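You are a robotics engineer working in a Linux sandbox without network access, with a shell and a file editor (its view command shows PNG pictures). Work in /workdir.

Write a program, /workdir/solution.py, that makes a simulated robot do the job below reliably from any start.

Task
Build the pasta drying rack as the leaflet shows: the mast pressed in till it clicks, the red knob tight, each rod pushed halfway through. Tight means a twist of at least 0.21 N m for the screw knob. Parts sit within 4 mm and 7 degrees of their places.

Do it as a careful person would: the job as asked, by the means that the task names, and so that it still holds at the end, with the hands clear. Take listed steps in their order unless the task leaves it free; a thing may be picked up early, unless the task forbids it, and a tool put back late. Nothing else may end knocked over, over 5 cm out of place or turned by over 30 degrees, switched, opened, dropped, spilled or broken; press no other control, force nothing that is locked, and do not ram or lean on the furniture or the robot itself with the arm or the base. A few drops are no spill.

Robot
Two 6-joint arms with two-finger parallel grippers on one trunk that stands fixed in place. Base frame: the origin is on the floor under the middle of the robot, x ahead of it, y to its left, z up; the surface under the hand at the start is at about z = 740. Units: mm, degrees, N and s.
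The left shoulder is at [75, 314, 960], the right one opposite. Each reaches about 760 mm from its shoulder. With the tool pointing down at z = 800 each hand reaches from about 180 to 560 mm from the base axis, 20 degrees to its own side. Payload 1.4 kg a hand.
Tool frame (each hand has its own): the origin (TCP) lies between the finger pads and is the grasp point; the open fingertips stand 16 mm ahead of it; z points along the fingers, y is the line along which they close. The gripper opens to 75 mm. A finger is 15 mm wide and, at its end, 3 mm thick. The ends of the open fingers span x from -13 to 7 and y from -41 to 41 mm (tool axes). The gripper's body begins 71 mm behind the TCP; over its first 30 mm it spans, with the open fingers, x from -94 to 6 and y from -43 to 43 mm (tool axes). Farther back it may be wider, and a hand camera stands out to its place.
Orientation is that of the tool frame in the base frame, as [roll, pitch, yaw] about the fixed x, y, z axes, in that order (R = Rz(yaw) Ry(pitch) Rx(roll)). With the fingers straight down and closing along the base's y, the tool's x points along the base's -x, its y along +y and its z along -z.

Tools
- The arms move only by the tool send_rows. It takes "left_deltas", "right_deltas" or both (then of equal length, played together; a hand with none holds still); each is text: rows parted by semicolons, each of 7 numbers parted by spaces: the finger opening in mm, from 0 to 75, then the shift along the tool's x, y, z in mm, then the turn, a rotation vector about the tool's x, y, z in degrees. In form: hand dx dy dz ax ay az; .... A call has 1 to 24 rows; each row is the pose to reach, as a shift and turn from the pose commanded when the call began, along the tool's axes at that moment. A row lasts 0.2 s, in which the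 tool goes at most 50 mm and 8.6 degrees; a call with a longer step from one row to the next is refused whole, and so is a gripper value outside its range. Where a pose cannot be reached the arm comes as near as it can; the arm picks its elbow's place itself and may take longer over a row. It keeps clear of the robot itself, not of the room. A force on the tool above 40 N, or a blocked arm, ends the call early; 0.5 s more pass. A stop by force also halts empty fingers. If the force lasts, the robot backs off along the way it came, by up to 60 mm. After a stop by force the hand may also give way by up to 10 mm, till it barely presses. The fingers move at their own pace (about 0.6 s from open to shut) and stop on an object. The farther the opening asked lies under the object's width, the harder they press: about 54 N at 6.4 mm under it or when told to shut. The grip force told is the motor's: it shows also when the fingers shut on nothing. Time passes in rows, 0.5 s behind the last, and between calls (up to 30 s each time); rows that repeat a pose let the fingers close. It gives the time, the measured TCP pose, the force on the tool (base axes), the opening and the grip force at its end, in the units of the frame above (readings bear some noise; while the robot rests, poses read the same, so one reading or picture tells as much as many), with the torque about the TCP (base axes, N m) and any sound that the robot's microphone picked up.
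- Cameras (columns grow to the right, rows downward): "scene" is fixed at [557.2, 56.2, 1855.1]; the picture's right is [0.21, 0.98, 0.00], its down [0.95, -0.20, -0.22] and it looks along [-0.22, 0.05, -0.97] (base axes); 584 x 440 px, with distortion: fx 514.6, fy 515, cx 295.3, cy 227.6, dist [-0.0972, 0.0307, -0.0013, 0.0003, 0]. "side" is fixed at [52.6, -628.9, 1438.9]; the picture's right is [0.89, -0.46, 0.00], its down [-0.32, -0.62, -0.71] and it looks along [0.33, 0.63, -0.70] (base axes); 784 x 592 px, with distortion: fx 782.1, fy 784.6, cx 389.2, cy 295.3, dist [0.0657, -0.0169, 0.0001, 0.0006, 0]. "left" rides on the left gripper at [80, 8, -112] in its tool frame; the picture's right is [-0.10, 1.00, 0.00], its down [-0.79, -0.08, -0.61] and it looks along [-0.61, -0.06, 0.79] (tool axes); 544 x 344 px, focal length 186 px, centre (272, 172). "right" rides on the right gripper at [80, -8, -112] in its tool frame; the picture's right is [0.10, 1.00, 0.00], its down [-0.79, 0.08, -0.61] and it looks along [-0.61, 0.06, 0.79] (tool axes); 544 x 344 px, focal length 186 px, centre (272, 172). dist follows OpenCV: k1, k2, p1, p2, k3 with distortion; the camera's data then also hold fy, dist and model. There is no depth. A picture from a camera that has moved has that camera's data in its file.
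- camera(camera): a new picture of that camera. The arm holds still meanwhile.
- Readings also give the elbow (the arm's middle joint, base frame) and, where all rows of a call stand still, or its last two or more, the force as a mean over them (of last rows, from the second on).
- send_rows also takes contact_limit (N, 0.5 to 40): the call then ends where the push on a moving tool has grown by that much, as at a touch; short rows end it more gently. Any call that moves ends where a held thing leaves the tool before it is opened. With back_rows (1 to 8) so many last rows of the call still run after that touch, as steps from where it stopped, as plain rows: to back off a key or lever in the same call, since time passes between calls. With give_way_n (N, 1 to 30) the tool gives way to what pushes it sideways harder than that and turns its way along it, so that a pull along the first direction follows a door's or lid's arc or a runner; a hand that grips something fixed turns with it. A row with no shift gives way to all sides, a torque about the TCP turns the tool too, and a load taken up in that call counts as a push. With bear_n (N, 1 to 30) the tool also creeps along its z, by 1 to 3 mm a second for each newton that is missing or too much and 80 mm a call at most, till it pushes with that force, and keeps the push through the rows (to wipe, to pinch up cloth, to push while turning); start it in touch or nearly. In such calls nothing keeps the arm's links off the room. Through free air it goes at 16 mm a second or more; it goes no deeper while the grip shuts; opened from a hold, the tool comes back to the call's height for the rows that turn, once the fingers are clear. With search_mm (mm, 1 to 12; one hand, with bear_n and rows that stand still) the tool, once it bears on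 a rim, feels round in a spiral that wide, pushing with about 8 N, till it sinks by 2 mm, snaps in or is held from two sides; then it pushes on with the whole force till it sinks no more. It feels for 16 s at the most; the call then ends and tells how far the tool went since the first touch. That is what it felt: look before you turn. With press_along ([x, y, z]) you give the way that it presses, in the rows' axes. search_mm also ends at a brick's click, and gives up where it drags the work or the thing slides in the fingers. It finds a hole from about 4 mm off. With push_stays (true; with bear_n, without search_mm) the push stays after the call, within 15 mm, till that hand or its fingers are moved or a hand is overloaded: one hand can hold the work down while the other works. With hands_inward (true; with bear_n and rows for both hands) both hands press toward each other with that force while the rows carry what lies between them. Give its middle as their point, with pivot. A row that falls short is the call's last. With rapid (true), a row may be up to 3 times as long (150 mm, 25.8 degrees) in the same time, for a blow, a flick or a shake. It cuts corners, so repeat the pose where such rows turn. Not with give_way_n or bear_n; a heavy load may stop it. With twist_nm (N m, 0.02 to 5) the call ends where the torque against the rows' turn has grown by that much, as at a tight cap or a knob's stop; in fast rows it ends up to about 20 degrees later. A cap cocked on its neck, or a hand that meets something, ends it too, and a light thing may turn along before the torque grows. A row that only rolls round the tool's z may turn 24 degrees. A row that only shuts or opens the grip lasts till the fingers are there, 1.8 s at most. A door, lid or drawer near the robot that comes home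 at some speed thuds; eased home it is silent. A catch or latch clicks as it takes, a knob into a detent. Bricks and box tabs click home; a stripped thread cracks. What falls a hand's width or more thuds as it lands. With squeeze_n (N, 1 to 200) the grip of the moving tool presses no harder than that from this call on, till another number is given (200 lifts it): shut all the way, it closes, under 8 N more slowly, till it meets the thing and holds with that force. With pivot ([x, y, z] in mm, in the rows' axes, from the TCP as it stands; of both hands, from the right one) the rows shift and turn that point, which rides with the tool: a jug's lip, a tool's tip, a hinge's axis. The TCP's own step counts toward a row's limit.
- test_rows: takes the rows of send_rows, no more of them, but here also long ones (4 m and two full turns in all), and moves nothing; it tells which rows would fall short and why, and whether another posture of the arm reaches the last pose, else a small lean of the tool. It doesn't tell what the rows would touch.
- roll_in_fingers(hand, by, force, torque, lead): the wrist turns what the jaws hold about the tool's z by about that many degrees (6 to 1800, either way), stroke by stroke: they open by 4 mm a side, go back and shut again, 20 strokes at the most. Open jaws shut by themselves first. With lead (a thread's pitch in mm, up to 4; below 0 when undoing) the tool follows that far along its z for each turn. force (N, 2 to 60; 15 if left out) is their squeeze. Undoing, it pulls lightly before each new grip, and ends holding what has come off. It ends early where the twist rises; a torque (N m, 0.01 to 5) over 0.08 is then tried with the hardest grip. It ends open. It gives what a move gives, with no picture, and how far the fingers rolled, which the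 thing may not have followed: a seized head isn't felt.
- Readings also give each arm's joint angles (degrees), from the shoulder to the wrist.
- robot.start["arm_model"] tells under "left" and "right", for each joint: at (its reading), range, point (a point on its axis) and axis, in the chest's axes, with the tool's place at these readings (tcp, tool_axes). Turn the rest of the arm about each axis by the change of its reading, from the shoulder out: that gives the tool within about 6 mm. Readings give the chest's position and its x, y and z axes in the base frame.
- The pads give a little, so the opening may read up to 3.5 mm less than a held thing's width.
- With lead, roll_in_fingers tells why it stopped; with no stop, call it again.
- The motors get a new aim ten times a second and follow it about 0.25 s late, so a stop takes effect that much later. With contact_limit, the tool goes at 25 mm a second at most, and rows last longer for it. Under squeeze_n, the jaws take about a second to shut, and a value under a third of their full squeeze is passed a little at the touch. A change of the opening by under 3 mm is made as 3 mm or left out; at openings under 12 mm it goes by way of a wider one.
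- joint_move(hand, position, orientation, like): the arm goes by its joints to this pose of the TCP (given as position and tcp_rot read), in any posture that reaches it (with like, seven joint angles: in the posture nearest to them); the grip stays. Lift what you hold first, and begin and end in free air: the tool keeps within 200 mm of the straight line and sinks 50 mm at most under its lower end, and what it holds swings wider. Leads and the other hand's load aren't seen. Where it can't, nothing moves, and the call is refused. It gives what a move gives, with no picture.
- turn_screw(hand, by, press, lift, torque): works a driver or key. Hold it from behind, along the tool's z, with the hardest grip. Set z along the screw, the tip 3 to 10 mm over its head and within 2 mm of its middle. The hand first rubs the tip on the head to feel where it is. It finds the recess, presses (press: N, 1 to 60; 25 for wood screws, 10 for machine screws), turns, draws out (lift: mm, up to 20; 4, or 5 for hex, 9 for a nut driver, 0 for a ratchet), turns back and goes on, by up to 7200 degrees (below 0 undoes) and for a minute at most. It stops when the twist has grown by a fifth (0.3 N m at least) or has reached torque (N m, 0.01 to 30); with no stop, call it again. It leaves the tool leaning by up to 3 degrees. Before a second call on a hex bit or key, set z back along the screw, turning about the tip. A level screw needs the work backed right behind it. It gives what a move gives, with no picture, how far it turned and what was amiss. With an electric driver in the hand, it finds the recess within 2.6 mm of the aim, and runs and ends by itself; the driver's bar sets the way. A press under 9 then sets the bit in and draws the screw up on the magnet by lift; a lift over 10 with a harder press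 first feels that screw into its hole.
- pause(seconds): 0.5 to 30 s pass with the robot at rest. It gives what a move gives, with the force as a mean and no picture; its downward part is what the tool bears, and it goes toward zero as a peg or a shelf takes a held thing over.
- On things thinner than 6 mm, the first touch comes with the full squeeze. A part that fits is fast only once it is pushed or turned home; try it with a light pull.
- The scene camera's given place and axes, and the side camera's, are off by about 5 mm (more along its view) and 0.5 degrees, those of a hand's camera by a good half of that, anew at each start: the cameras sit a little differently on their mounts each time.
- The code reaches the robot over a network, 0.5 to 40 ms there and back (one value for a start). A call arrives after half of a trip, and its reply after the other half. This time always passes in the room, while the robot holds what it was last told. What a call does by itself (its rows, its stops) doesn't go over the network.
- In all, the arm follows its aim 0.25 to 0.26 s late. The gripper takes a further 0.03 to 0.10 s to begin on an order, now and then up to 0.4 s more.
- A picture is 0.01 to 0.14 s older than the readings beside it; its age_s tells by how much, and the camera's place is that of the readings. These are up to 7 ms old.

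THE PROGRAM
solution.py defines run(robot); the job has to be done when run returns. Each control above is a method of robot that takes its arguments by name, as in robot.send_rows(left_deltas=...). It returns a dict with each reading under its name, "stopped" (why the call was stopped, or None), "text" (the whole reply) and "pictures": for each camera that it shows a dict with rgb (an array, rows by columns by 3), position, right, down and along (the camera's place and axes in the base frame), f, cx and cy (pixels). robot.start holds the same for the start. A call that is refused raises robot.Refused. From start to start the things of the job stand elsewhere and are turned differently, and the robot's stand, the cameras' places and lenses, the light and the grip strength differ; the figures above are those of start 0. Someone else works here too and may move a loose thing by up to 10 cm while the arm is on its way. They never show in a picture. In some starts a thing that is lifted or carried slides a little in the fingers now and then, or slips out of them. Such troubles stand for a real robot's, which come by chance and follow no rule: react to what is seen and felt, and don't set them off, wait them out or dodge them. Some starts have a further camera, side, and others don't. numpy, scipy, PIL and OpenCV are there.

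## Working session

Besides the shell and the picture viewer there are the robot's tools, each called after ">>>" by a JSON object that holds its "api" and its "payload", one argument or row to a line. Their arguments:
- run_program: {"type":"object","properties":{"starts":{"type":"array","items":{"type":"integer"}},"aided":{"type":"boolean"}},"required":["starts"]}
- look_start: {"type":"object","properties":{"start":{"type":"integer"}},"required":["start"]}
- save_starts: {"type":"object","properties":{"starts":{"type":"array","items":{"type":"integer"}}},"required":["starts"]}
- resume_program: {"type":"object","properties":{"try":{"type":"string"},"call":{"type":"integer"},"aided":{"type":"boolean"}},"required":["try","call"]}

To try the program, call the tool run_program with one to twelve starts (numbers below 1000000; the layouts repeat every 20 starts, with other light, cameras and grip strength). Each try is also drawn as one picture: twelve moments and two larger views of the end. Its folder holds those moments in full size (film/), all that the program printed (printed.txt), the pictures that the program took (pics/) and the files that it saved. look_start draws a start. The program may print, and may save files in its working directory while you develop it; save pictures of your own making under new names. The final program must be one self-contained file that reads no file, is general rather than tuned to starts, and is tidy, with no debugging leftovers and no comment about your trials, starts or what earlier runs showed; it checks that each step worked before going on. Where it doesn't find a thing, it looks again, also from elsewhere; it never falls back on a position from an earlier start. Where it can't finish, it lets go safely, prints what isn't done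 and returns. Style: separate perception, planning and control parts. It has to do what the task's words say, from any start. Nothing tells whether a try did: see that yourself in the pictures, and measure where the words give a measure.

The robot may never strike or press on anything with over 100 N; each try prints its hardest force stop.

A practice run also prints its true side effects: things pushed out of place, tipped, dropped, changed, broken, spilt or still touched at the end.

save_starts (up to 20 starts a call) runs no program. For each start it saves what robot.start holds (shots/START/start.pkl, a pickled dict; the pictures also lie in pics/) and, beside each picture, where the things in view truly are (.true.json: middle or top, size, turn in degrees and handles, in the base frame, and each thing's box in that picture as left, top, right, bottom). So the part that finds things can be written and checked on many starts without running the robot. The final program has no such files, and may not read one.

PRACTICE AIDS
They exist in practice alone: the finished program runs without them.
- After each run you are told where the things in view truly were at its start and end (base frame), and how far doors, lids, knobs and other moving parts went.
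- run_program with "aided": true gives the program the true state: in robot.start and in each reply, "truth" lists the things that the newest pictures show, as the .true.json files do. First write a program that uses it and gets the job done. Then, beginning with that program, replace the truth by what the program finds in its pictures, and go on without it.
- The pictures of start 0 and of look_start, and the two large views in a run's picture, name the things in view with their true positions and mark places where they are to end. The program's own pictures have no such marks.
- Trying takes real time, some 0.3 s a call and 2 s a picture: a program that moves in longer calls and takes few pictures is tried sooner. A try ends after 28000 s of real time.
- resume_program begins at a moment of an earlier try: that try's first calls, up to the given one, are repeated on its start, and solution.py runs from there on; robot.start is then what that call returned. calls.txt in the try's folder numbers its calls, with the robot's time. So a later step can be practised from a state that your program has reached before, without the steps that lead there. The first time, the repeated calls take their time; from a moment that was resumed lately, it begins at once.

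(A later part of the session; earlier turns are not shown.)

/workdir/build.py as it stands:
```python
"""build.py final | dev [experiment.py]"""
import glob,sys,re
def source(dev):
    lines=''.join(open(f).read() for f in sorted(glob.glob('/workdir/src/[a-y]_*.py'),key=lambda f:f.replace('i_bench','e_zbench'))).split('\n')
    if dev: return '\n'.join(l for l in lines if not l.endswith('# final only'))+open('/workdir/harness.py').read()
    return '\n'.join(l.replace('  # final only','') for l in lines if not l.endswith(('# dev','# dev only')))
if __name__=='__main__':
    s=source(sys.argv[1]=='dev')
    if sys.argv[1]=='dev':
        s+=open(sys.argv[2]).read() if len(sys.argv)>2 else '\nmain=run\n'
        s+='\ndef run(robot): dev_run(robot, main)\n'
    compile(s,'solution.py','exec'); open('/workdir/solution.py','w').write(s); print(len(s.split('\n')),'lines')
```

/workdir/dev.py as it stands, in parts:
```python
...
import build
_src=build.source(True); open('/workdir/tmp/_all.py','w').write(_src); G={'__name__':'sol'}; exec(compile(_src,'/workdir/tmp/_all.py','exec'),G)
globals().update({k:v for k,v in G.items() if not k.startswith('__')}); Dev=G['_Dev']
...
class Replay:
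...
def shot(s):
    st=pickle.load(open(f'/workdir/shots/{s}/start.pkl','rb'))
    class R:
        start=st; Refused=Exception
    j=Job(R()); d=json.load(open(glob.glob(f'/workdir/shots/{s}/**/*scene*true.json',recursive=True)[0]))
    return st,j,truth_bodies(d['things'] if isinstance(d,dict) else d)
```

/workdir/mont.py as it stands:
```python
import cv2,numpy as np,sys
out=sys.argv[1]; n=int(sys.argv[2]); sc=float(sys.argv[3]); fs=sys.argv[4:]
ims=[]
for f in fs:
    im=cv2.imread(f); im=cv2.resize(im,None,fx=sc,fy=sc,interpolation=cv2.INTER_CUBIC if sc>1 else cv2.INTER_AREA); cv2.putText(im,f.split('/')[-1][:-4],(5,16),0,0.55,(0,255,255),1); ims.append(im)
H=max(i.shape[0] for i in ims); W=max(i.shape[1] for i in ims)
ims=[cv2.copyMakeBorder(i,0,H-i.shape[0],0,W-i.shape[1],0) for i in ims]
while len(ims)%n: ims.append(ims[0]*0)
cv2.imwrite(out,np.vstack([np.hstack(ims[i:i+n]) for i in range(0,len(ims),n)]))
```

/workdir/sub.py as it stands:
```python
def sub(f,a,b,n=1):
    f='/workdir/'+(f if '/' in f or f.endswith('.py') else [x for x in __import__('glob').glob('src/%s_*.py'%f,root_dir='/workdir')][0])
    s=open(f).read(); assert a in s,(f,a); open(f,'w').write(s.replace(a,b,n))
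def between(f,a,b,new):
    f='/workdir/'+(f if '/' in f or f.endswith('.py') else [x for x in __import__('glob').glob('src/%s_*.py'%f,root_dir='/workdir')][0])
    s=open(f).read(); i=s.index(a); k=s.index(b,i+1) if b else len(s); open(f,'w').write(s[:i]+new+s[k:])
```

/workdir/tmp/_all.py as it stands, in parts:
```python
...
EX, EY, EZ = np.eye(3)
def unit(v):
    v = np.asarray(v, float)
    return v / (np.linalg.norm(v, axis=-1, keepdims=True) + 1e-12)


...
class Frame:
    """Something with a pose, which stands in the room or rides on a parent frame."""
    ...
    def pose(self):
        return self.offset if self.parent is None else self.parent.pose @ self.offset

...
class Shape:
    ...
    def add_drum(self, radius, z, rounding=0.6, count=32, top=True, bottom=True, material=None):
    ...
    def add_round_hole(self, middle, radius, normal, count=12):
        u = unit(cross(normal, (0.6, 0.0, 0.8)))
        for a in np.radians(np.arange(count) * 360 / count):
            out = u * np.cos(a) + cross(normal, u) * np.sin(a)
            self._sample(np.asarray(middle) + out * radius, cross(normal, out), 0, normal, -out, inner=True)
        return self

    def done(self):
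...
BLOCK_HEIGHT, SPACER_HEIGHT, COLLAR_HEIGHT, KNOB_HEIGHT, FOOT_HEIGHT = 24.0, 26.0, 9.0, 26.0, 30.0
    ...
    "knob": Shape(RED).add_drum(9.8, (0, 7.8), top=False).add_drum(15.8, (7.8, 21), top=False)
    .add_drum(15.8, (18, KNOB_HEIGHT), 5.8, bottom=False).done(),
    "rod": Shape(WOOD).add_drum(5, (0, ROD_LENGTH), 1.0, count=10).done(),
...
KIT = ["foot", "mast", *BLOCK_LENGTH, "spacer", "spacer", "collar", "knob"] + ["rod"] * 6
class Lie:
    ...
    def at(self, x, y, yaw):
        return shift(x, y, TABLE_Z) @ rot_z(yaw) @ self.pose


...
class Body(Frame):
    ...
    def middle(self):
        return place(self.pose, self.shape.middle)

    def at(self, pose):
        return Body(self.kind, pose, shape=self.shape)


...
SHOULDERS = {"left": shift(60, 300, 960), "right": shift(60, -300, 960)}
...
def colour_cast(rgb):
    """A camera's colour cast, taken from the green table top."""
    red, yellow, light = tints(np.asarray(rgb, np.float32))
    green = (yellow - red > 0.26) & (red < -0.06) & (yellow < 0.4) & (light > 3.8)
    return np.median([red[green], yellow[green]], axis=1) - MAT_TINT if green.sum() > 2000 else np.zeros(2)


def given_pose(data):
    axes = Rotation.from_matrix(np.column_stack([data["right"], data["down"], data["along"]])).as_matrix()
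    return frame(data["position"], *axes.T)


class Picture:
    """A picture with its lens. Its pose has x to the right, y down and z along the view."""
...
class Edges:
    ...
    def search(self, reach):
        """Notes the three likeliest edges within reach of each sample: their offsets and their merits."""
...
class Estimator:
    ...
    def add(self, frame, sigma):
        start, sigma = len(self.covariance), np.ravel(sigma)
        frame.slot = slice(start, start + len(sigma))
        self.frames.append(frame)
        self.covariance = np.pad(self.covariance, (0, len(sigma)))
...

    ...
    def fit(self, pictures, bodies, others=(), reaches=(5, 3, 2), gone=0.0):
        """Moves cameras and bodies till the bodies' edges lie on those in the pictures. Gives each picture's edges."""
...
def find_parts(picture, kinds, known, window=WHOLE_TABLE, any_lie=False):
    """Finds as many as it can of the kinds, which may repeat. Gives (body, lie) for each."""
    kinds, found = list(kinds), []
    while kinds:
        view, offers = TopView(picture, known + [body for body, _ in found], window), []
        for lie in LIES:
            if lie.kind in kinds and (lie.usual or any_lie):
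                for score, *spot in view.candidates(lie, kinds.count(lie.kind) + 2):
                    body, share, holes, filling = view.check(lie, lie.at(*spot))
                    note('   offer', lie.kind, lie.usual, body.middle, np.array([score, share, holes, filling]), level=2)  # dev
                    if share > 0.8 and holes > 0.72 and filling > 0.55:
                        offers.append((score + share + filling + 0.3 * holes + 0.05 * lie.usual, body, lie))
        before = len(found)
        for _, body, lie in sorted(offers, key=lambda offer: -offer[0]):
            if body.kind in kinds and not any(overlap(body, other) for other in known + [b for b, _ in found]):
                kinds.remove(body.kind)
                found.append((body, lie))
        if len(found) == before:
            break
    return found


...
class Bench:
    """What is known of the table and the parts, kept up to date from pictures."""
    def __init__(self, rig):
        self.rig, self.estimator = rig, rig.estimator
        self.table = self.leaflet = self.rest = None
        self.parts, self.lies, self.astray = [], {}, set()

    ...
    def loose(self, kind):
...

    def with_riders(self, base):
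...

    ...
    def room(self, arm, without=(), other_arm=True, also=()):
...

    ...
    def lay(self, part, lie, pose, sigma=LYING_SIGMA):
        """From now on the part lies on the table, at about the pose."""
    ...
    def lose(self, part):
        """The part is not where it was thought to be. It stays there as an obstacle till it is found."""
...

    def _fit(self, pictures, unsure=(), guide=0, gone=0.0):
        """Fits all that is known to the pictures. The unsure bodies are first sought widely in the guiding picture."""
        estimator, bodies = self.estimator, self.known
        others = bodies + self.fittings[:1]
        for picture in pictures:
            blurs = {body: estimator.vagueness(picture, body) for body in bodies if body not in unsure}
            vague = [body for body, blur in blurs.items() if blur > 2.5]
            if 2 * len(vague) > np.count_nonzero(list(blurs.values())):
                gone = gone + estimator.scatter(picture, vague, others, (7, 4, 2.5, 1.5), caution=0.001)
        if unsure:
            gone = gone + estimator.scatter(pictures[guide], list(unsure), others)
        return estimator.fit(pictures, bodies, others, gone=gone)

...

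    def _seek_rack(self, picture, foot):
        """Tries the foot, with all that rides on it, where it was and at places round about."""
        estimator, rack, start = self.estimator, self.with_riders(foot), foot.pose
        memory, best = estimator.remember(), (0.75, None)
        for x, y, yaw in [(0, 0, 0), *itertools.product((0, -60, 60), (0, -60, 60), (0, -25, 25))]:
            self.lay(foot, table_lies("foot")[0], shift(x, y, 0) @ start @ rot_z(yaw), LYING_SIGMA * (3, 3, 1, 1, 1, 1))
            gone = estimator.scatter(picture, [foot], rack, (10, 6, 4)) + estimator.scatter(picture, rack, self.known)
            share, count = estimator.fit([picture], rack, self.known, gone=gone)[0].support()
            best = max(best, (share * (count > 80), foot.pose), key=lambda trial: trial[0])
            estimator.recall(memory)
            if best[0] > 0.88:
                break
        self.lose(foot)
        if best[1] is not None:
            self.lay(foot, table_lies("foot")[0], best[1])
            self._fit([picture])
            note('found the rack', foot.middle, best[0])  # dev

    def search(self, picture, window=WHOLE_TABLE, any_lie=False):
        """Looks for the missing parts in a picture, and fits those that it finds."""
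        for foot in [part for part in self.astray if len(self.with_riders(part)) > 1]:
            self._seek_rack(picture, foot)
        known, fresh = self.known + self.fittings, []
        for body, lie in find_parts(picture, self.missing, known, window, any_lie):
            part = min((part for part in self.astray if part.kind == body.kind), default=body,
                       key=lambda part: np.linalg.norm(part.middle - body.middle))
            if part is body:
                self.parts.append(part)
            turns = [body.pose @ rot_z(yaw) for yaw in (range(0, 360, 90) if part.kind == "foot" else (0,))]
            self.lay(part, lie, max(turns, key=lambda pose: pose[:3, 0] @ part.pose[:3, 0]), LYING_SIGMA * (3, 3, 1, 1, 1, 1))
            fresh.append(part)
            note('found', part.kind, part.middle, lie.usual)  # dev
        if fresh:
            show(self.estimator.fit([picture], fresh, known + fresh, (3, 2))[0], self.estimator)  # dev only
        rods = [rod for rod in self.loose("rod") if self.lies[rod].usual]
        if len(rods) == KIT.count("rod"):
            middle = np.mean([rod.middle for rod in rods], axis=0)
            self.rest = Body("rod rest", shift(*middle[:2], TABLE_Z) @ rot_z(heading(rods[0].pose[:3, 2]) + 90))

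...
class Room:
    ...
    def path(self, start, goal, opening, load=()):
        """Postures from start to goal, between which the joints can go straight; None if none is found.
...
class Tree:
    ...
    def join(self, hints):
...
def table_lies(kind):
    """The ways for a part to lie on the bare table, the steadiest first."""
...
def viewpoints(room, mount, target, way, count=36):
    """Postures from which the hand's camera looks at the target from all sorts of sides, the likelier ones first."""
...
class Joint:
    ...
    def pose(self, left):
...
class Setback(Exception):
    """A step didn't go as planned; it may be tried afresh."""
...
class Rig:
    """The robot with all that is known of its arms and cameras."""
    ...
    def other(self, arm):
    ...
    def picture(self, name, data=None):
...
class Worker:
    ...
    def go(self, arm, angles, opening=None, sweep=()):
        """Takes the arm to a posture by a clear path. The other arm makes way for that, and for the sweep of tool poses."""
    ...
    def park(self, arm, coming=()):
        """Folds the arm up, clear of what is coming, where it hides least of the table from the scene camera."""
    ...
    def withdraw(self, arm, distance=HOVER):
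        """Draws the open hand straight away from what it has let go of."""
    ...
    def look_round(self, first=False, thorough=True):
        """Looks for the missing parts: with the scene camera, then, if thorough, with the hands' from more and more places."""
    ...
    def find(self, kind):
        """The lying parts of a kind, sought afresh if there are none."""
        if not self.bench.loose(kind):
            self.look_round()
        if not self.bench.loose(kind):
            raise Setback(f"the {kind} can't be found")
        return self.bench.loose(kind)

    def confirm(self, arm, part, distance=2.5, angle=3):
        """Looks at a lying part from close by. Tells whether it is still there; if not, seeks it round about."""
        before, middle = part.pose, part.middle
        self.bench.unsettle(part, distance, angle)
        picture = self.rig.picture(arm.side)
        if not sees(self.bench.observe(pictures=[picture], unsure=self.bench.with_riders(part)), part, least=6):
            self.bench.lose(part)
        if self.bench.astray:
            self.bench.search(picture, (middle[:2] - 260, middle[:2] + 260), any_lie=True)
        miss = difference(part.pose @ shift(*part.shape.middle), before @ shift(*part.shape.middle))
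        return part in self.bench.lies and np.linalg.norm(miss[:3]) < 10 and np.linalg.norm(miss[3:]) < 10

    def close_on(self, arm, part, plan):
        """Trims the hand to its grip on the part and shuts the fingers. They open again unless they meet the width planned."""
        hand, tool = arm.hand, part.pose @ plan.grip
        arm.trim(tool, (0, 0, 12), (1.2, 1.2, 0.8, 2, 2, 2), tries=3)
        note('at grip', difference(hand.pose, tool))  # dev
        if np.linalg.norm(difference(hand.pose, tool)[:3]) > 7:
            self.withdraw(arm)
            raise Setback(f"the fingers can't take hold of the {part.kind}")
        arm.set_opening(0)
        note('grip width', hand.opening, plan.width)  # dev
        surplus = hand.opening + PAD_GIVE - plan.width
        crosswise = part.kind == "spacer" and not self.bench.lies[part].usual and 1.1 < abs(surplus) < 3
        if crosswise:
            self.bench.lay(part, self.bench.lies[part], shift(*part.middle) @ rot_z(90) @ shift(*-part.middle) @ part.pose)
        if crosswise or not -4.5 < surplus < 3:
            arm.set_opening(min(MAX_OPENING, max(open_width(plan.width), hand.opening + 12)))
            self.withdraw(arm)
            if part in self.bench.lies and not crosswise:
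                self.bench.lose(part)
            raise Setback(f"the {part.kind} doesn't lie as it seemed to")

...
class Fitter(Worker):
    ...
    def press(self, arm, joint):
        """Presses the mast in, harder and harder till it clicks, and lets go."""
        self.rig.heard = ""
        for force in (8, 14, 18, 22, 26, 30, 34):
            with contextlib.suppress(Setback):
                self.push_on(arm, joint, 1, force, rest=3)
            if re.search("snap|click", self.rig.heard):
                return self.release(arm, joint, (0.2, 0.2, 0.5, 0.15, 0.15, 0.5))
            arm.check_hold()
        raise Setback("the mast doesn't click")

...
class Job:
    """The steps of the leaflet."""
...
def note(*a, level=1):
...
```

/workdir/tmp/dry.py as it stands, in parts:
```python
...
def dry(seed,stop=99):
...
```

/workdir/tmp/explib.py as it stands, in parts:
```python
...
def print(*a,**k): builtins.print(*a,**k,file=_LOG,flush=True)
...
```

```bash
cd /workdir; cat > tmp/ed41.py <<'EOF'
import sys; sys.path.insert(0,'/workdir')
from sub import *
sub('b','''    .add_drum(15.8, (18, KNOB_HEIGHT), 5.8, bottom=False).done(),''','''    .add_drum(15.8, (18, KNOB_HEIGHT), 5.8, bottom=False).add_round_hole((0, 0, 0), 4.2, -EZ).done(),''')
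sub('e','''                    if share > 0.8 and holes > 0.72 and filling > 0.55:
''','''                    if lie.kind == "knob" and holes > 0.85:  # Its outline is much the same either way up, so its hole counts.
                        share += 0.4
                    if share > 0.8 and holes > 0.72 and filling > 0.55:
''')
sub('i','self.parts, self.lies, self.astray = [], {}, set()','self.parts, self.lies, self.astray, self.tumbled = [], {}, set(), set()')
sub('i','''            fresh.append(part)
''','''            fresh.append(part)
            if any_lie and part.kind == "knob":
                self.tumbled.add(part)
''')
sub('i','''    def _seek_rack(self''','''    def reconsider(self, part, picture):
        """Makes sure, in a close picture, which way up a part lies that may have tumbled."""
        others = [body for body in self.known + self.fittings if body is not part]
        for body, lie in find_parts(picture, [part.kind], others, (part.middle[:2] - 60, part.middle[:2] + 60), True):
            note('reconsidered', part.kind, body.pose[:3, 2], 'was', part.pose[:3, 2])  # dev
            if body.pose[:3, 2] @ part.pose[:3, 2] < 0.9:
                self.lay(part, lie, body.pose)
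                self.estimator.fit([picture], [part], self.known, (3, 2))

    def _seek_rack(self''')
sub('j','''            self.bench.lose(part)
        if self.bench.astray:
            self.bench.search(picture, (middle''','''            self.bench.lose(part)
        elif part in self.bench.tumbled:
            self.bench.reconsider(part, picture)
        if self.bench.astray:
            self.bench.search(picture, (middle''')
sub('k','''        """Presses the mast in, harder and harder till it clicks, and lets go."""
        self.rig.heard = ""
''','''        """Presses the mast in, harder and harder till it clicks, and lets go. The other arm gives it room for that."""
        with contextlib.suppress(Unplannable):
            self.park(self.rig.other(arm))
            self.eyes = ["scene"]
        self.rig.heard = ""
''')
EOF
python3 tmp/ed41.py; cat > tmp/x_knob2.py <<'EOF'
import sys; sys.path.insert(0,'/workdir/tmp')
from dev import *
def load(d0,name):
    d=json.load(open(f'{d0}/pics/{name}.json')); d['rgb']=cv2.imread(f'{d0}/pics/{name}.png')[:,:,::-1].copy()
    cam=name.split('_')[1]; r0=cv2.imread(sorted(glob.glob(f'{d0}/pics/*_{cam}.png'))[0])[:,:,::-1].copy()
    return Picture(Frame(given_pose(d)),d,colour_cast(r0))
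def lie_of(d0,name):
    f=find_parts(load(d0,name),['knob'],[],any_lie=True)
    return '-' if not f else 'UDS'[table_lies('knob').index(f[0][1])]
if sys.argv[1]=='a':
    print('109',[(n,lie_of('runs/036_start109',n)) for n in '331_scene 333_left 352_left 355_left 376_left 378_left 401_left 403_scene 405_left 425_left 432_scene 434_left'.split()])
    print('scenes',''.join(lie_of(f'shots/{s}',os.path.basename(glob.glob(f'shots/{s}/pics/*_scene.png')[0])[:-4]) for s in range(60)))
else:
    for r in sorted(glob.glob('runs/036_*')):
        ns=[os.path.basename(f)[:-4] for f in sorted(glob.glob(r+'/pics/*.png')) if 'side' not in f and 'scene' not in f][2:16]
        print(r[-8:],''.join(lie_of(r,n) for n in ns),flush=True)
EOF
(./py tmp/x_knob2.py a & ./py tmp/x_knob2.py b; wait); P=runs/036_start109/pics; python3 mont.py tmp/a.png 3 1.0 $P/333_left.png $P/340_left.png $P/343_left.png $P/352_left.png $P/355_left.png $P/363_left.png
```

```text
start101 UUUUUU---U-U-U
start102 -U-U----UU-UUU
start105 UUU-U--------U
start106 UU-UU----UU---
start108 -U--U----US---
start109 U-UUUU--------
109 [('331_scene', 'S'), ('333_left', 'U'), ('352_left', 'D'), ('355_left', 'S'), ('376_left', 'D'), ('378_left', 'D'), ('401_left', 'D'), ('403_scene', 'S'), ('405_left', 'D'), ('425_left', 'D'), ('432_scene', 'D'), ('434_left', '-')]
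scenes U-UUUUUUUUUUUUSUUUU-UUUUUUUUUUUSUUSUUSU-UUSUUUUUSUUUU-UUUUUU
start112 UU-UU---SS----
start113 -U-U-----U-U-U
start114 -U--U-U--U----
start115 ---UU---------
_start98 ---U---S------
_start99 -U-UU-UU----U-
```

View /workdir/tmp/a.png

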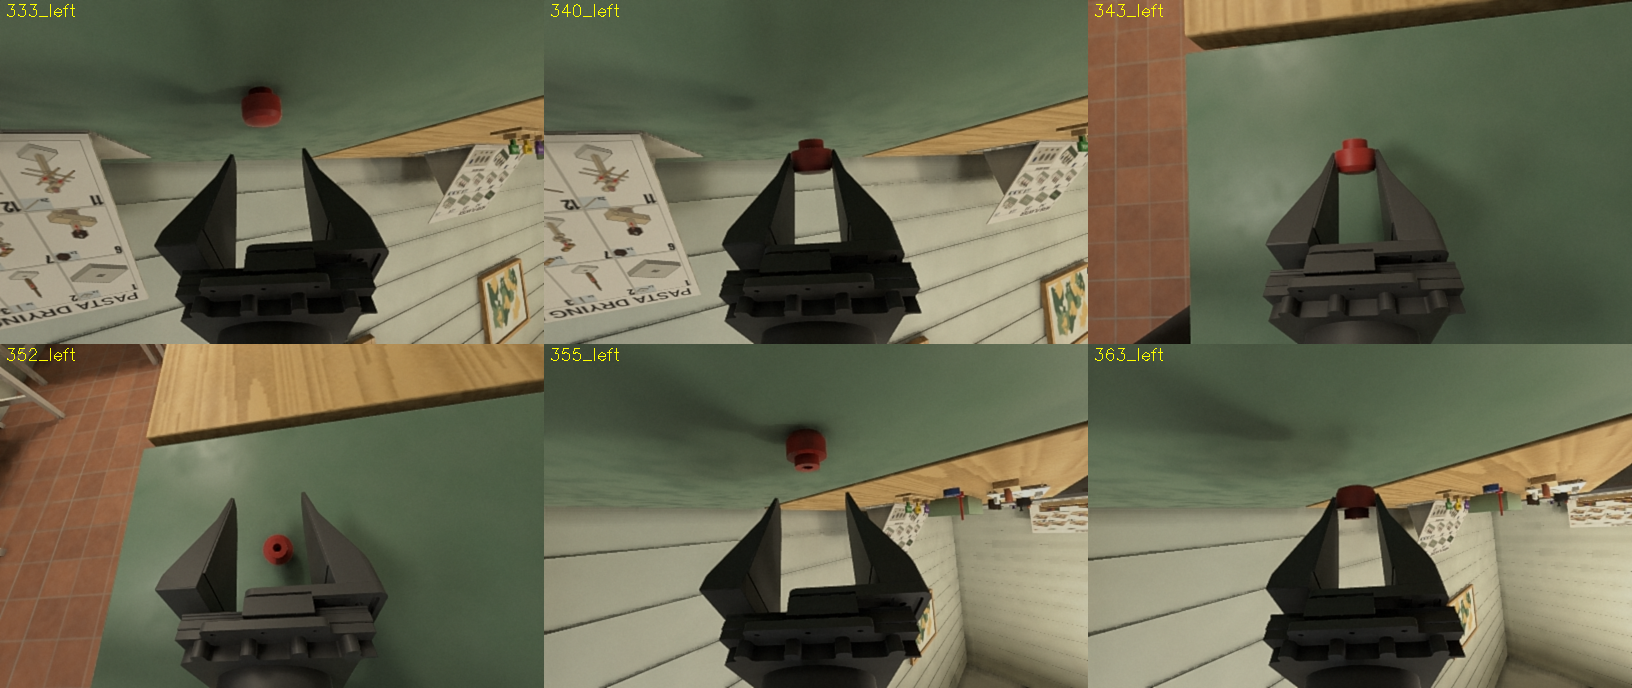

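```bash
cd /workdir; grep -n "tumbled\|reconsider" src/*.py | cut -c1-150; cat > tmp/ed42.py <<'EOF'
import sys; sys.path.insert(0,'/workdir')
from sub import *
sub('j','''        elif part in self.bench.tumbled:
            self.bench.reconsider(part, picture)
''','')
sub('i','''            if body.pose[:3, 2] @ part.pose[:3, 2] < 0.9:
                self.lay(part, lie, body.pose)
                self.estimator.fit([picture], [part], self.known, (3, 2))
''','''            self.lay(part, lie, body.pose)
            self.estimator.fit([picture], [part], self.known, (3, 2))
''')
sub('j','''        if not self.bench.loose(kind):
            raise Setback(f"the {kind} can't be found")
        return self.bench.loose(kind)
''','''        if not self.bench.loose(kind):
            raise Setback(f"the {kind} can't be found")
        self.examine()
        return self.bench.loose(kind)

    def examine(self):
        """Looks at the knob from close above if it may have tumbled, since its ways of lying look alike from afar."""
        for knob in self.bench.tumbled.intersection(self.bench.lies):
            for arm in sorted(self.arms, key=lambda arm: np.linalg.norm(knob.middle - SHOULDERS[arm.side][:3, 3])):
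                postures = viewpoints(self.bench.room(arm, other_arm=False), arm.camera.offset, knob.middle, -12 * EZ, 1)
                if len(postures) and not arm.held:
                    with contextlib.suppress(Unplannable):
                        self.go(arm, postures[-1])
                        self.bench.reconsider(knob, self.rig.picture(arm.side))
                        break
            self.bench.tumbled.discard(knob)
''')
sub('j','''        self.withdraw(arm)
        self.confirm(arm, part)

    def drag''','''        self.withdraw(arm)
        self.confirm(arm, part)
        if part.kind == "knob" and not places.lie.usual:
            self.bench.tumbled.add(part)

    def drag''')
sub('j','''                self.bench.lose(part)
                self.look_round()

    def stand_down''','''                self.bench.lose(part)
                self.look_round()
        self.examine()

    def stand_down''')
EOF
python3 tmp/ed42.py; python3 build.py dev; cat > tmp/x_right.py <<'EOF'
import sys; sys.path.insert(0,'/workdir/tmp')
from dry import *
set0=Job.set_knob
def recon(b,part,pic): pass
Bench.reconsider=recon
def pic(rig,name,data=None):
    if data: return pic0(rig,name,data)
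    cam=rig.cameras[name].pose; k=[p for p in J.bench.parts if p.kind=='knob'][0]; r=k.middle-cam[:3,3]; l=r@cam[:3,:3]
    R.append('view %s d%.0f steep%.0f px%s'%(name[0],np.linalg.norm(r),np.degrees(np.arcsin(-unit(r)[2])),(186*l[:2]/l[2]).round()))
pic0=Rig.picture; Rig.picture=pic
def set_knob(j):
    global J; J=j; b=j.bench; k=b.loose('knob')[0]; lie=table_lies('knob')[WHICH]
    if k not in seen:
        seen.add(k); b.lay(k,lie,lie.at(*SPOT)); b.tumbled.add(k)
    set0(j)
Job.set_knob=set_knob
import io,contextlib
for s in map(int,sys.argv[1:]):
  for WHICH in (1,2):
    rng=np.random.default_rng(s*3+WHICH); SPOT=(rng.uniform(280,600),rng.uniform(170,450),rng.uniform(0,360)); R=[]; seen=set(); f=io.StringIO()
    with contextlib.redirect_stdout(f): dry(s,11)
    t=f.getvalue(); print(s,WHICH,np.round(SPOT),R,re.sub(r'\s+',' ',t[t.rfind('take collar'):])[20:330],flush=True)
EOF
(./py tmp/x_right.py 9 3 6 & ./py tmp/x_right.py 2 12 15; wait) 2>&1 | cut -c1-480
```

```text
src/i_bench.py:22:        self.parts, self.lies, self.astray, self.tumbled = [], {}, set(), set()
src/i_bench.py:191:    def reconsider(self, part, picture):
src/i_bench.py:192:        """Makes sure, in a close picture, which way up a part lies that may have tumbled."""
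src/i_bench.py:195:            note('reconsidered', part.kind, body.pose[:3, 2], 'was', part.pose[:3, 2])  # dev
src/i_bench.py:232:                self.tumbled.add(part)
src/j_skills.py:133:        elif part in self.bench.tumbled:
src/j_skills.py:134:            self.bench.reconsider(part, picture)
3269 lines
9 1 [553.00 418.00 276.00] ['view l d163 steep85 px[98.00 -77.00]', 'view r d163 steep84 px[-98.00 -77.00]']  l -10 |take knob l -10|SET [340.00 -171.00]|take knob r -8|-> r -6 | The rack is built. 
2 1 [480.00 421.00 279.00] ['view l d164 steep84 px[98.00 -77.00]', 'view l d164 steep84 px[98.00 -77.00]']  l -10 |take knob l -17|SET [385.00 288.00]|take knob l -9|-> l -7 | The rack is built. 
9 2 [296.00 312.00 187.00] ['view l d163 steep85 px[98.00 -77.00]', 'view l d184 steep84 px[-1.00 -56.00]']  l -10 |take knob l -10|SET [345.00 288.00]|take knob l -8|-> l -6 | The rack is built. 
2 2 [385.00 446.00 115.00] ['view l d164 steep84 px[98.00 -77.00]']  l -10 |take knob l -14|-> l -12 | The rack is built. 
12 1 [505.00 355.00 25.00] ['view l d163 steep84 px[98.00 -78.00]', 'view l d163 steep84 px[98.00 -78.00]']  l -10 |take knob l -31|SET [338.00 546.00]|take knob l -9|-> l -7 | The rack is built. 
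12 2 [435.00 240.00 259.00] ['view l d163 steep84 px[98.00 -78.00]']  l -10 |take knob l -9|-> l -7 | The rack is built. 
3 1 [586.00 228.00 298.00] ['view l d163 steep84 px[97.00 -77.00]']  l -10 |DRAG knob [586.00 228.00] [67.00 -20.00] -2 0|DRAG knob [653.00 208.00] [67.00 -20.00] -4 0|DRAG knob [720.00 188.00] [-70.00 -7.00] -9 0|DRAG knob [650.00 181.00] [70.00 7.00] -5 0|DRAG knob [720.00 188.00] [-70.00 -7.00] -9 0|DRAG knob [650.00 181.00] [70.00 7.00] -5 0| SETBACK at 'set the knob on':
15 1 [570.00 192.00 98.00] ['view l d164 steep85 px[98.00 -77.00]', 'view r d162 steep84 px[-98.00 -78.00]']  l -10 |take knob l -15|SET [325.00 -133.00]|take knob r -9|-> r -7 | The rack is built. 
3 2 [321.00 310.00 217.00] ['view l d163 steep84 px[97.00 -77.00]']  l -10 |take knob r -21|SET [379.00 -500.00]|take knob r -5|-> r -3 | The rack is built. 
15 2 [517.00 381.00 167.00] ['view l d164 steep85 px[98.00 -77.00]']  l -10 |take knob l -11|SET [296.00 260.00]|take knob r -5|-> r -3 | The rack is built. 
6 1 [415.00 429.00 99.00] ['view l d163 steep84 px[98.00 -77.00]', 'view r d163 steep84 px[-98.00 -77.00]']  l -10 |DRAG knob [415.00 429.00] [42.00 56.00] -2 0|DRAG knob [456.00 486.00] [-68.00 17.00] -2 0|DRAG knob [388.00 502.00] [-17.00 -68.00] -3 0|DRAG knob [371.00 434.00] [-17.00 -68.00] -2 0|take knob l -11|SET [336.00 -210.00]|take knob r -8|-> r -5 | The rack is built. 
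6 2 [370.00 299.00 44.00] ['view l d163 steep84 px[98.00 -77.00]']  l -10 |take knob l -9|-> l -7 | The rack is built. 
```

```bash
cd /workdir; cat > tmp/ed43.py <<'EOF'
import sys; sys.path.insert(0,'/workdir')
from sub import *
sub('j','''        if not self.bench.loose(kind):
            self.look_round()
        if not self.bench.loose(kind):
            raise''','''        if not self.bench.loose(kind):
            self.look_round()
        if not self.bench.loose(kind):
            self.bench.lose_neighbours(kind)
            self.look_round()
        if not self.bench.loose(kind):
            raise''')
sub('i','''    def _fit(self, pictures''','''    def lose_neighbours(self, kind):
        """Loses the lying parts round the missing ones of a kind, which may have been pushed to where those were."""
        places = [part.middle for part in self.astray if part.kind == kind]
        for part in [part for part in self.lies if len(self.with_riders(part)) == 1]:
            if any(np.linalg.norm((part.middle - spot)[:2]) < 360 for spot in places):
                self.lose(part)
        if kind == "foot":
            self.rest = None

    def _fit(self, pictures''')
EOF
python3 tmp/ed43.py; cat > tmp/x_foot.py <<'EOF'
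import sys; sys.path.insert(0,'/workdir/tmp'); sys.argv=['x','none']
from dev import *
def load(d0,name):
    d=json.load(open(f'{d0}/pics/{name}.json')); d['rgb']=cv2.imread(f'{d0}/pics/{name}.png')[:,:,::-1].copy()
    cam=name.split('_')[1]; r0=cv2.imread(sorted(glob.glob(f'{d0}/pics/*_{cam}.png'))[0])[:,:,::-1].copy()
    return Picture(Frame(given_pose(d)),d,colour_cast(r0))
n=os.path.basename(sorted(glob.glob('runs/036_start115/pics/*_scene.png'))[-1])[:-4]
print([(b.kind,b.middle.round()[:2],l.usual) for b,l in find_parts(load('runs/036_start115',n),KIT,[],any_lie=True)])
EOF
./py tmp/x_foot.py; cat > tmp/e41.py <<'EOF'
_steps = Job.steps
Job.steps = lambda job: list(_steps(job))[:11 if os.getcwd().endswith('109') else 4]
main = run
EOF
python3 build.py dev tmp/e41.py
```

```text
[('collar', array([559.00, 115.00]), True), ('short block', array([510.00, 380.00]), True), ('foot', array([509.00, -216.00]), True), ('spacer', array([400.00, 318.00]), True), ('medium block', array([536.00, 258.00]), True), ('mast', array([343.00, -440.00]), True), ('spacer', array([288.00, 212.00]), True), ('long block', array([385.00, 161.00]), True), ('knob', array([391.00, -170.00]), True), ('rod', array([521.00, -472.00]), True), ('rod', array([524.00, -478.00]), False), ('rod', array([515.00, -436.00]), True), ('rod', array([518.00, -442.00]), False), ('rod', array([508.00, -370.00]), False), ('rod', array([505.00, -365.00]), True)]
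3282 lines
```

>>> {"api": "run_program", "payload": {
  "starts": [109,115],
  "aided": true
}}

```text
start 109: the program ran to its end; ended at 550 s after 365 calls; force stops 0; side effects: none; picture: runs/037_start109/film.png
truly, at the start (base frame, mm): marble foot middle [488.0, -90.0, 755.0], turned 10.0 degrees; short cross block middle [593.0, 419.0, 752.0], turned -139.0 degrees; drying rod middle [547.0, -261.0, 757.0], turned -92.0 degrees; drying rod middle [545.0, -297.0, 757.0], turned -92.0 degrees; square spacer middle [730.0, 254.0, 753.0], turned 57.0 degrees; medium cross block middle [467.0, 216.0, 752.0], turned 10.0 degrees; drying rod middle [544.0, -333.0, 757.0], turned -92.0 degrees; drying rod middle [543.0, -369.0, 757.0], turned -92.0 degrees; square spacer middle [605.0, 165.0, 753.0], turned 135.0 degrees; long cross block middle [391.0, 352.0, 752.0], turned -80.0 degrees; drying rod middle [541.0, -405.0, 757.0], turned -92.0 degrees; drying rod middle [540.0, -441.0, 757.0], turned -92.0 degrees; round collar middle [350.0, -43.0, 744.0], turned -126.0 degrees; rack mast middle [514.0, 102.0, 754.0], turned -90.0 degrees; screw knob middle [532.0, 51.0, 753.0], turned -3.0 degrees; rod rest middle [543.0, -351.0, 749.0], turned -92.0 degrees
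truly, at the end (base frame, mm): marble foot middle [425.0, 81.0, 755.0], turned 15.0 degrees; short cross block middle [426.0, 81.0, 932.0], turned 105.0 degrees; drying rod middle [547.0, -261.0, 757.0], turned -92.0 degrees; drying rod middle [545.0, -297.0, 757.0], turned -92.0 degrees; square spacer middle [426.0, 81.0, 957.0], turned 15.0 degrees; medium cross block middle [426.0, 81.0, 982.0], turned 15.0 degrees; drying rod middle [544.0, -333.0, 757.0], turned -92.0 degrees; drying rod middle [543.0, -369.0, 757.0], turned -92.0 degrees; square spacer middle [426.0, 81.0, 1007.0], turned -165.0 degrees; long cross block middle [425.0, 81.0, 1032.0], turned -75.0 degrees; drying rod middle [541.0, -405.0, 757.0], turned -92.0 degrees; drying rod middle [540.0, -441.0, 757.0], turned -92.0 degrees; round collar middle [426.0, 82.0, 1049.0], turned -176.0 degrees; rack mast middle [425.0, 81.0, 910.0], turned -75.0 degrees; screw knob middle [425.0, 81.0, 1073.0], turned -25.0 degrees
The rack is built.

start 115: the program ran to its end; ended at 160 s after 97 calls; force stops 0; side effects: none; picture: runs/037_start115/film.png
truly, at the start (base frame, mm): marble foot middle [539.0, -101.0, 755.0], turned 48.0 degrees; short cross block middle [507.0, 374.0, 752.0], turned -82.0 degrees; drying rod middle [487.0, -269.0, 757.0], turned -78.0 degrees; drying rod middle [494.0, -304.0, 757.0], turned -78.0 degrees; square spacer middle [288.0, 207.0, 753.0], turned -61.0 degrees; medium cross block middle [533.0, 253.0, 752.0], turned 34.0 degrees; drying rod middle [501.0, -339.0, 757.0], turned -78.0 degrees; drying rod middle [509.0, -374.0, 757.0], turned -78.0 degrees; square spacer middle [399.0, 312.0, 753.0], turned -142.0 degrees;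 long cross block middle [385.0, 158.0, 752.0], turned 55.0 degrees; drying rod middle [516.0, -410.0, 757.0], turned -78.0 degrees; drying rod middle [523.0, -445.0, 757.0], turned -78.0 degrees; round collar middle [559.0, 112.0, 744.0], turned 56.0 degrees; rack mast middle [435.0, 44.0, 754.0], turned -94.0 degrees; screw knob middle [397.0, -164.0, 753.0], turned -3.0 degrees; rod rest middle [505.0, -357.0, 749.0], turned -78.0 degrees
truly, at the end (base frame, mm): marble foot middle [343.0, 3.0, 755.0], turned 88.0 degrees; short cross block middle [507.0, 374.0, 752.0], turned -82.0 degrees; drying rod middle [487.0, -269.0, 757.0], turned -78.0 degrees; drying rod middle [494.0, -304.0, 757.0], turned -78.0 degrees; square spacer middle [288.0, 207.0, 753.0], turned -61.0 degrees; medium cross block middle [533.0, 253.0, 752.0], turned 34.0 degrees; drying rod middle [501.0, -339.0, 757.0], turned -78.0 degrees; drying rod middle [509.0, -374.0, 757.0], turned -78.0 degrees; square spacer middle [399.0, 312.0, 753.0], turned -142.0 degrees; long cross block middle [385.0, 158.0, 752.0], turned 55.0 degrees; drying rod middle [516.0, -410.0, 757.0], turned -78.0 degrees; drying rod middle [523.0, -445.0, 757.0], turned -78.0 degrees; round collar middle [559.0, 112.0, 744.0], turned 56.0 degrees; rack mast middle [343.0, 3.0, 910.0], turned -92.0 degrees; screw knob middle [397.0, -164.0, 753.0], turned -3.0 degrees
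The rack is built.
```

```bash
cd /workdir; ls runs | tail -8; grep -h "SETBACK\|reconsidered\|Traceback" runs/037_*/log.txt | cut -c1-200 | head -20
```

```text
036_start112
036_start113
036_start114
036_start115
036_start98
036_start99
037_start109
037_start115
 158  250.1 SETBACK at 'put the medium block on': stopped in row 6 (right hand): the held thing left the tool; the commanded pose is now the measured one  ['attempt', 'stack_up', 'mount', 'approach', 
 205  316.3 SETBACK at 'put the spacer on': stopped in row 6 (left hand): the held thing left the tool; the commanded pose is now the measured one  ['attempt', 'stack_up', 'mount', 'fetch', 'take', 'f
```

```bash
cd /workdir; cat build.py; cat tmp/dryall.sh; wc -l src/*.py
```

```text
"""build.py final | dev [experiment.py]"""
import glob,sys,re
def source(dev):
    lines=''.join(open(f).read() for f in sorted(glob.glob('/workdir/src/[a-y]_*.py'),key=lambda f:f.replace('i_bench','e_zbench'))).split('\n')
    if dev: return '\n'.join(l for l in lines if not l.endswith('# final only'))+open('/workdir/harness.py').read()
    return '\n'.join(l.replace('  # final only','') for l in lines if not l.endswith(('# dev','# dev only')))
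if __name__=='__main__':
    s=source(sys.argv[1]=='dev')
    if sys.argv[1]=='dev':
        s+=open(sys.argv[2]).read() if len(sys.argv)>2 else '\nmain=run\n'
        s+='\ndef run(robot): dev_run(robot, main)\n'
    compile(s,'solution.py','exec'); open('/workdir/solution.py','w').write(s); print(len(s.split('\n')),'lines')
#!/bin/bash
# usage: dryall.sh starts...   -> tmp/dry_out.txt
cd /workdir; rm -f tmp/dry_?.txt; a=(); b=(); i=0; for s in "$@"; do if (( i++ % 2 )); then b+=($s); else a+=($s); fi; done
./py tmp/dry.py ${a[@]} > tmp/dry_a.txt 2>&1 & ./py tmp/dry.py ${b[@]} > tmp/dry_b.txt 2>&1; wait
cat tmp/dry_a.txt tmp/dry_b.txt > tmp/dry_out.txt
python3 - <<'P'
import re
for blk in re.split(r'\n(?=\d+ cpu)',open('/workdir/tmp/dry_out.txt').read()):
    head=blk.split(' ',3)[:3]; items=re.split(r'\|',blk)
    low=[i.strip() for i in items if re.search(r' -([3-9]\d|2[5-9])\b',i) and i.strip().startswith(('take','->'))]
    odd=[re.sub(r'\s+',' ',i)[:150] for i in items if any(w in i for w in ('SETBACK','DRAG','!limit','Traceback','MISSING'))]
    print(*head,'OK' if 'is built' in blk else 'FAIL','sets',blk.count('SET '),low,odd)
P
   173 src/a_geometry.py
   161 src/b_parts.py
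   193 src/c_arm.py
   431 src/d_vision.py
   183 src/e_finder.py
   168 src/f_room.py
   515 src/g_grasps.py
   249 src/h_control.py
   257 src/i_bench.py
   372 src/j_skills.py
   370 src/k_mating.py
   129 src/l_job.py
  3201 total
```

```bash
cd /workdir; python3 build.py dev; time tmp/dryall.sh 0 1 7 15 2>&1 | cut -c1-300; python3 build.py final; cp solution.py tmp/final_038.py; awk 'length>140' solution.py | wc -l; grep -n "dev\b\|TODO\|trial\|truth\|start[0-9]" solution.py | head -20; python3 -m pyflakes solution.py 2>&1 | head
```

```text
3281 lines
0 cpu 17 OK sets 1 [] []
7 cpu 25 OK sets 3 [] []
1 cpu 18 OK sets 1 [] ['DRAG short block [210.00 246.00] [70.00 -2.00] -31 3']
15 cpu 28 OK sets 2 [] []
3161 lines
0
1263:        estimator, hand, memory, trials = self.estimator, part.parent, self.estimator.remember(), []
1270:            trials.append((evidence(found, [part]), part.offset))
1271:        (usual, at_rest), (best, offset) = trials[0], max(trials, key=lambda trial: trial[0])
1349:            best = max(best, (share * (count > 80), foot.pose), key=lambda trial: trial[0])
python3.13: No module named pyflakes
real	0m47.333s
user	1m28.825s
sys	0m0.925s
```

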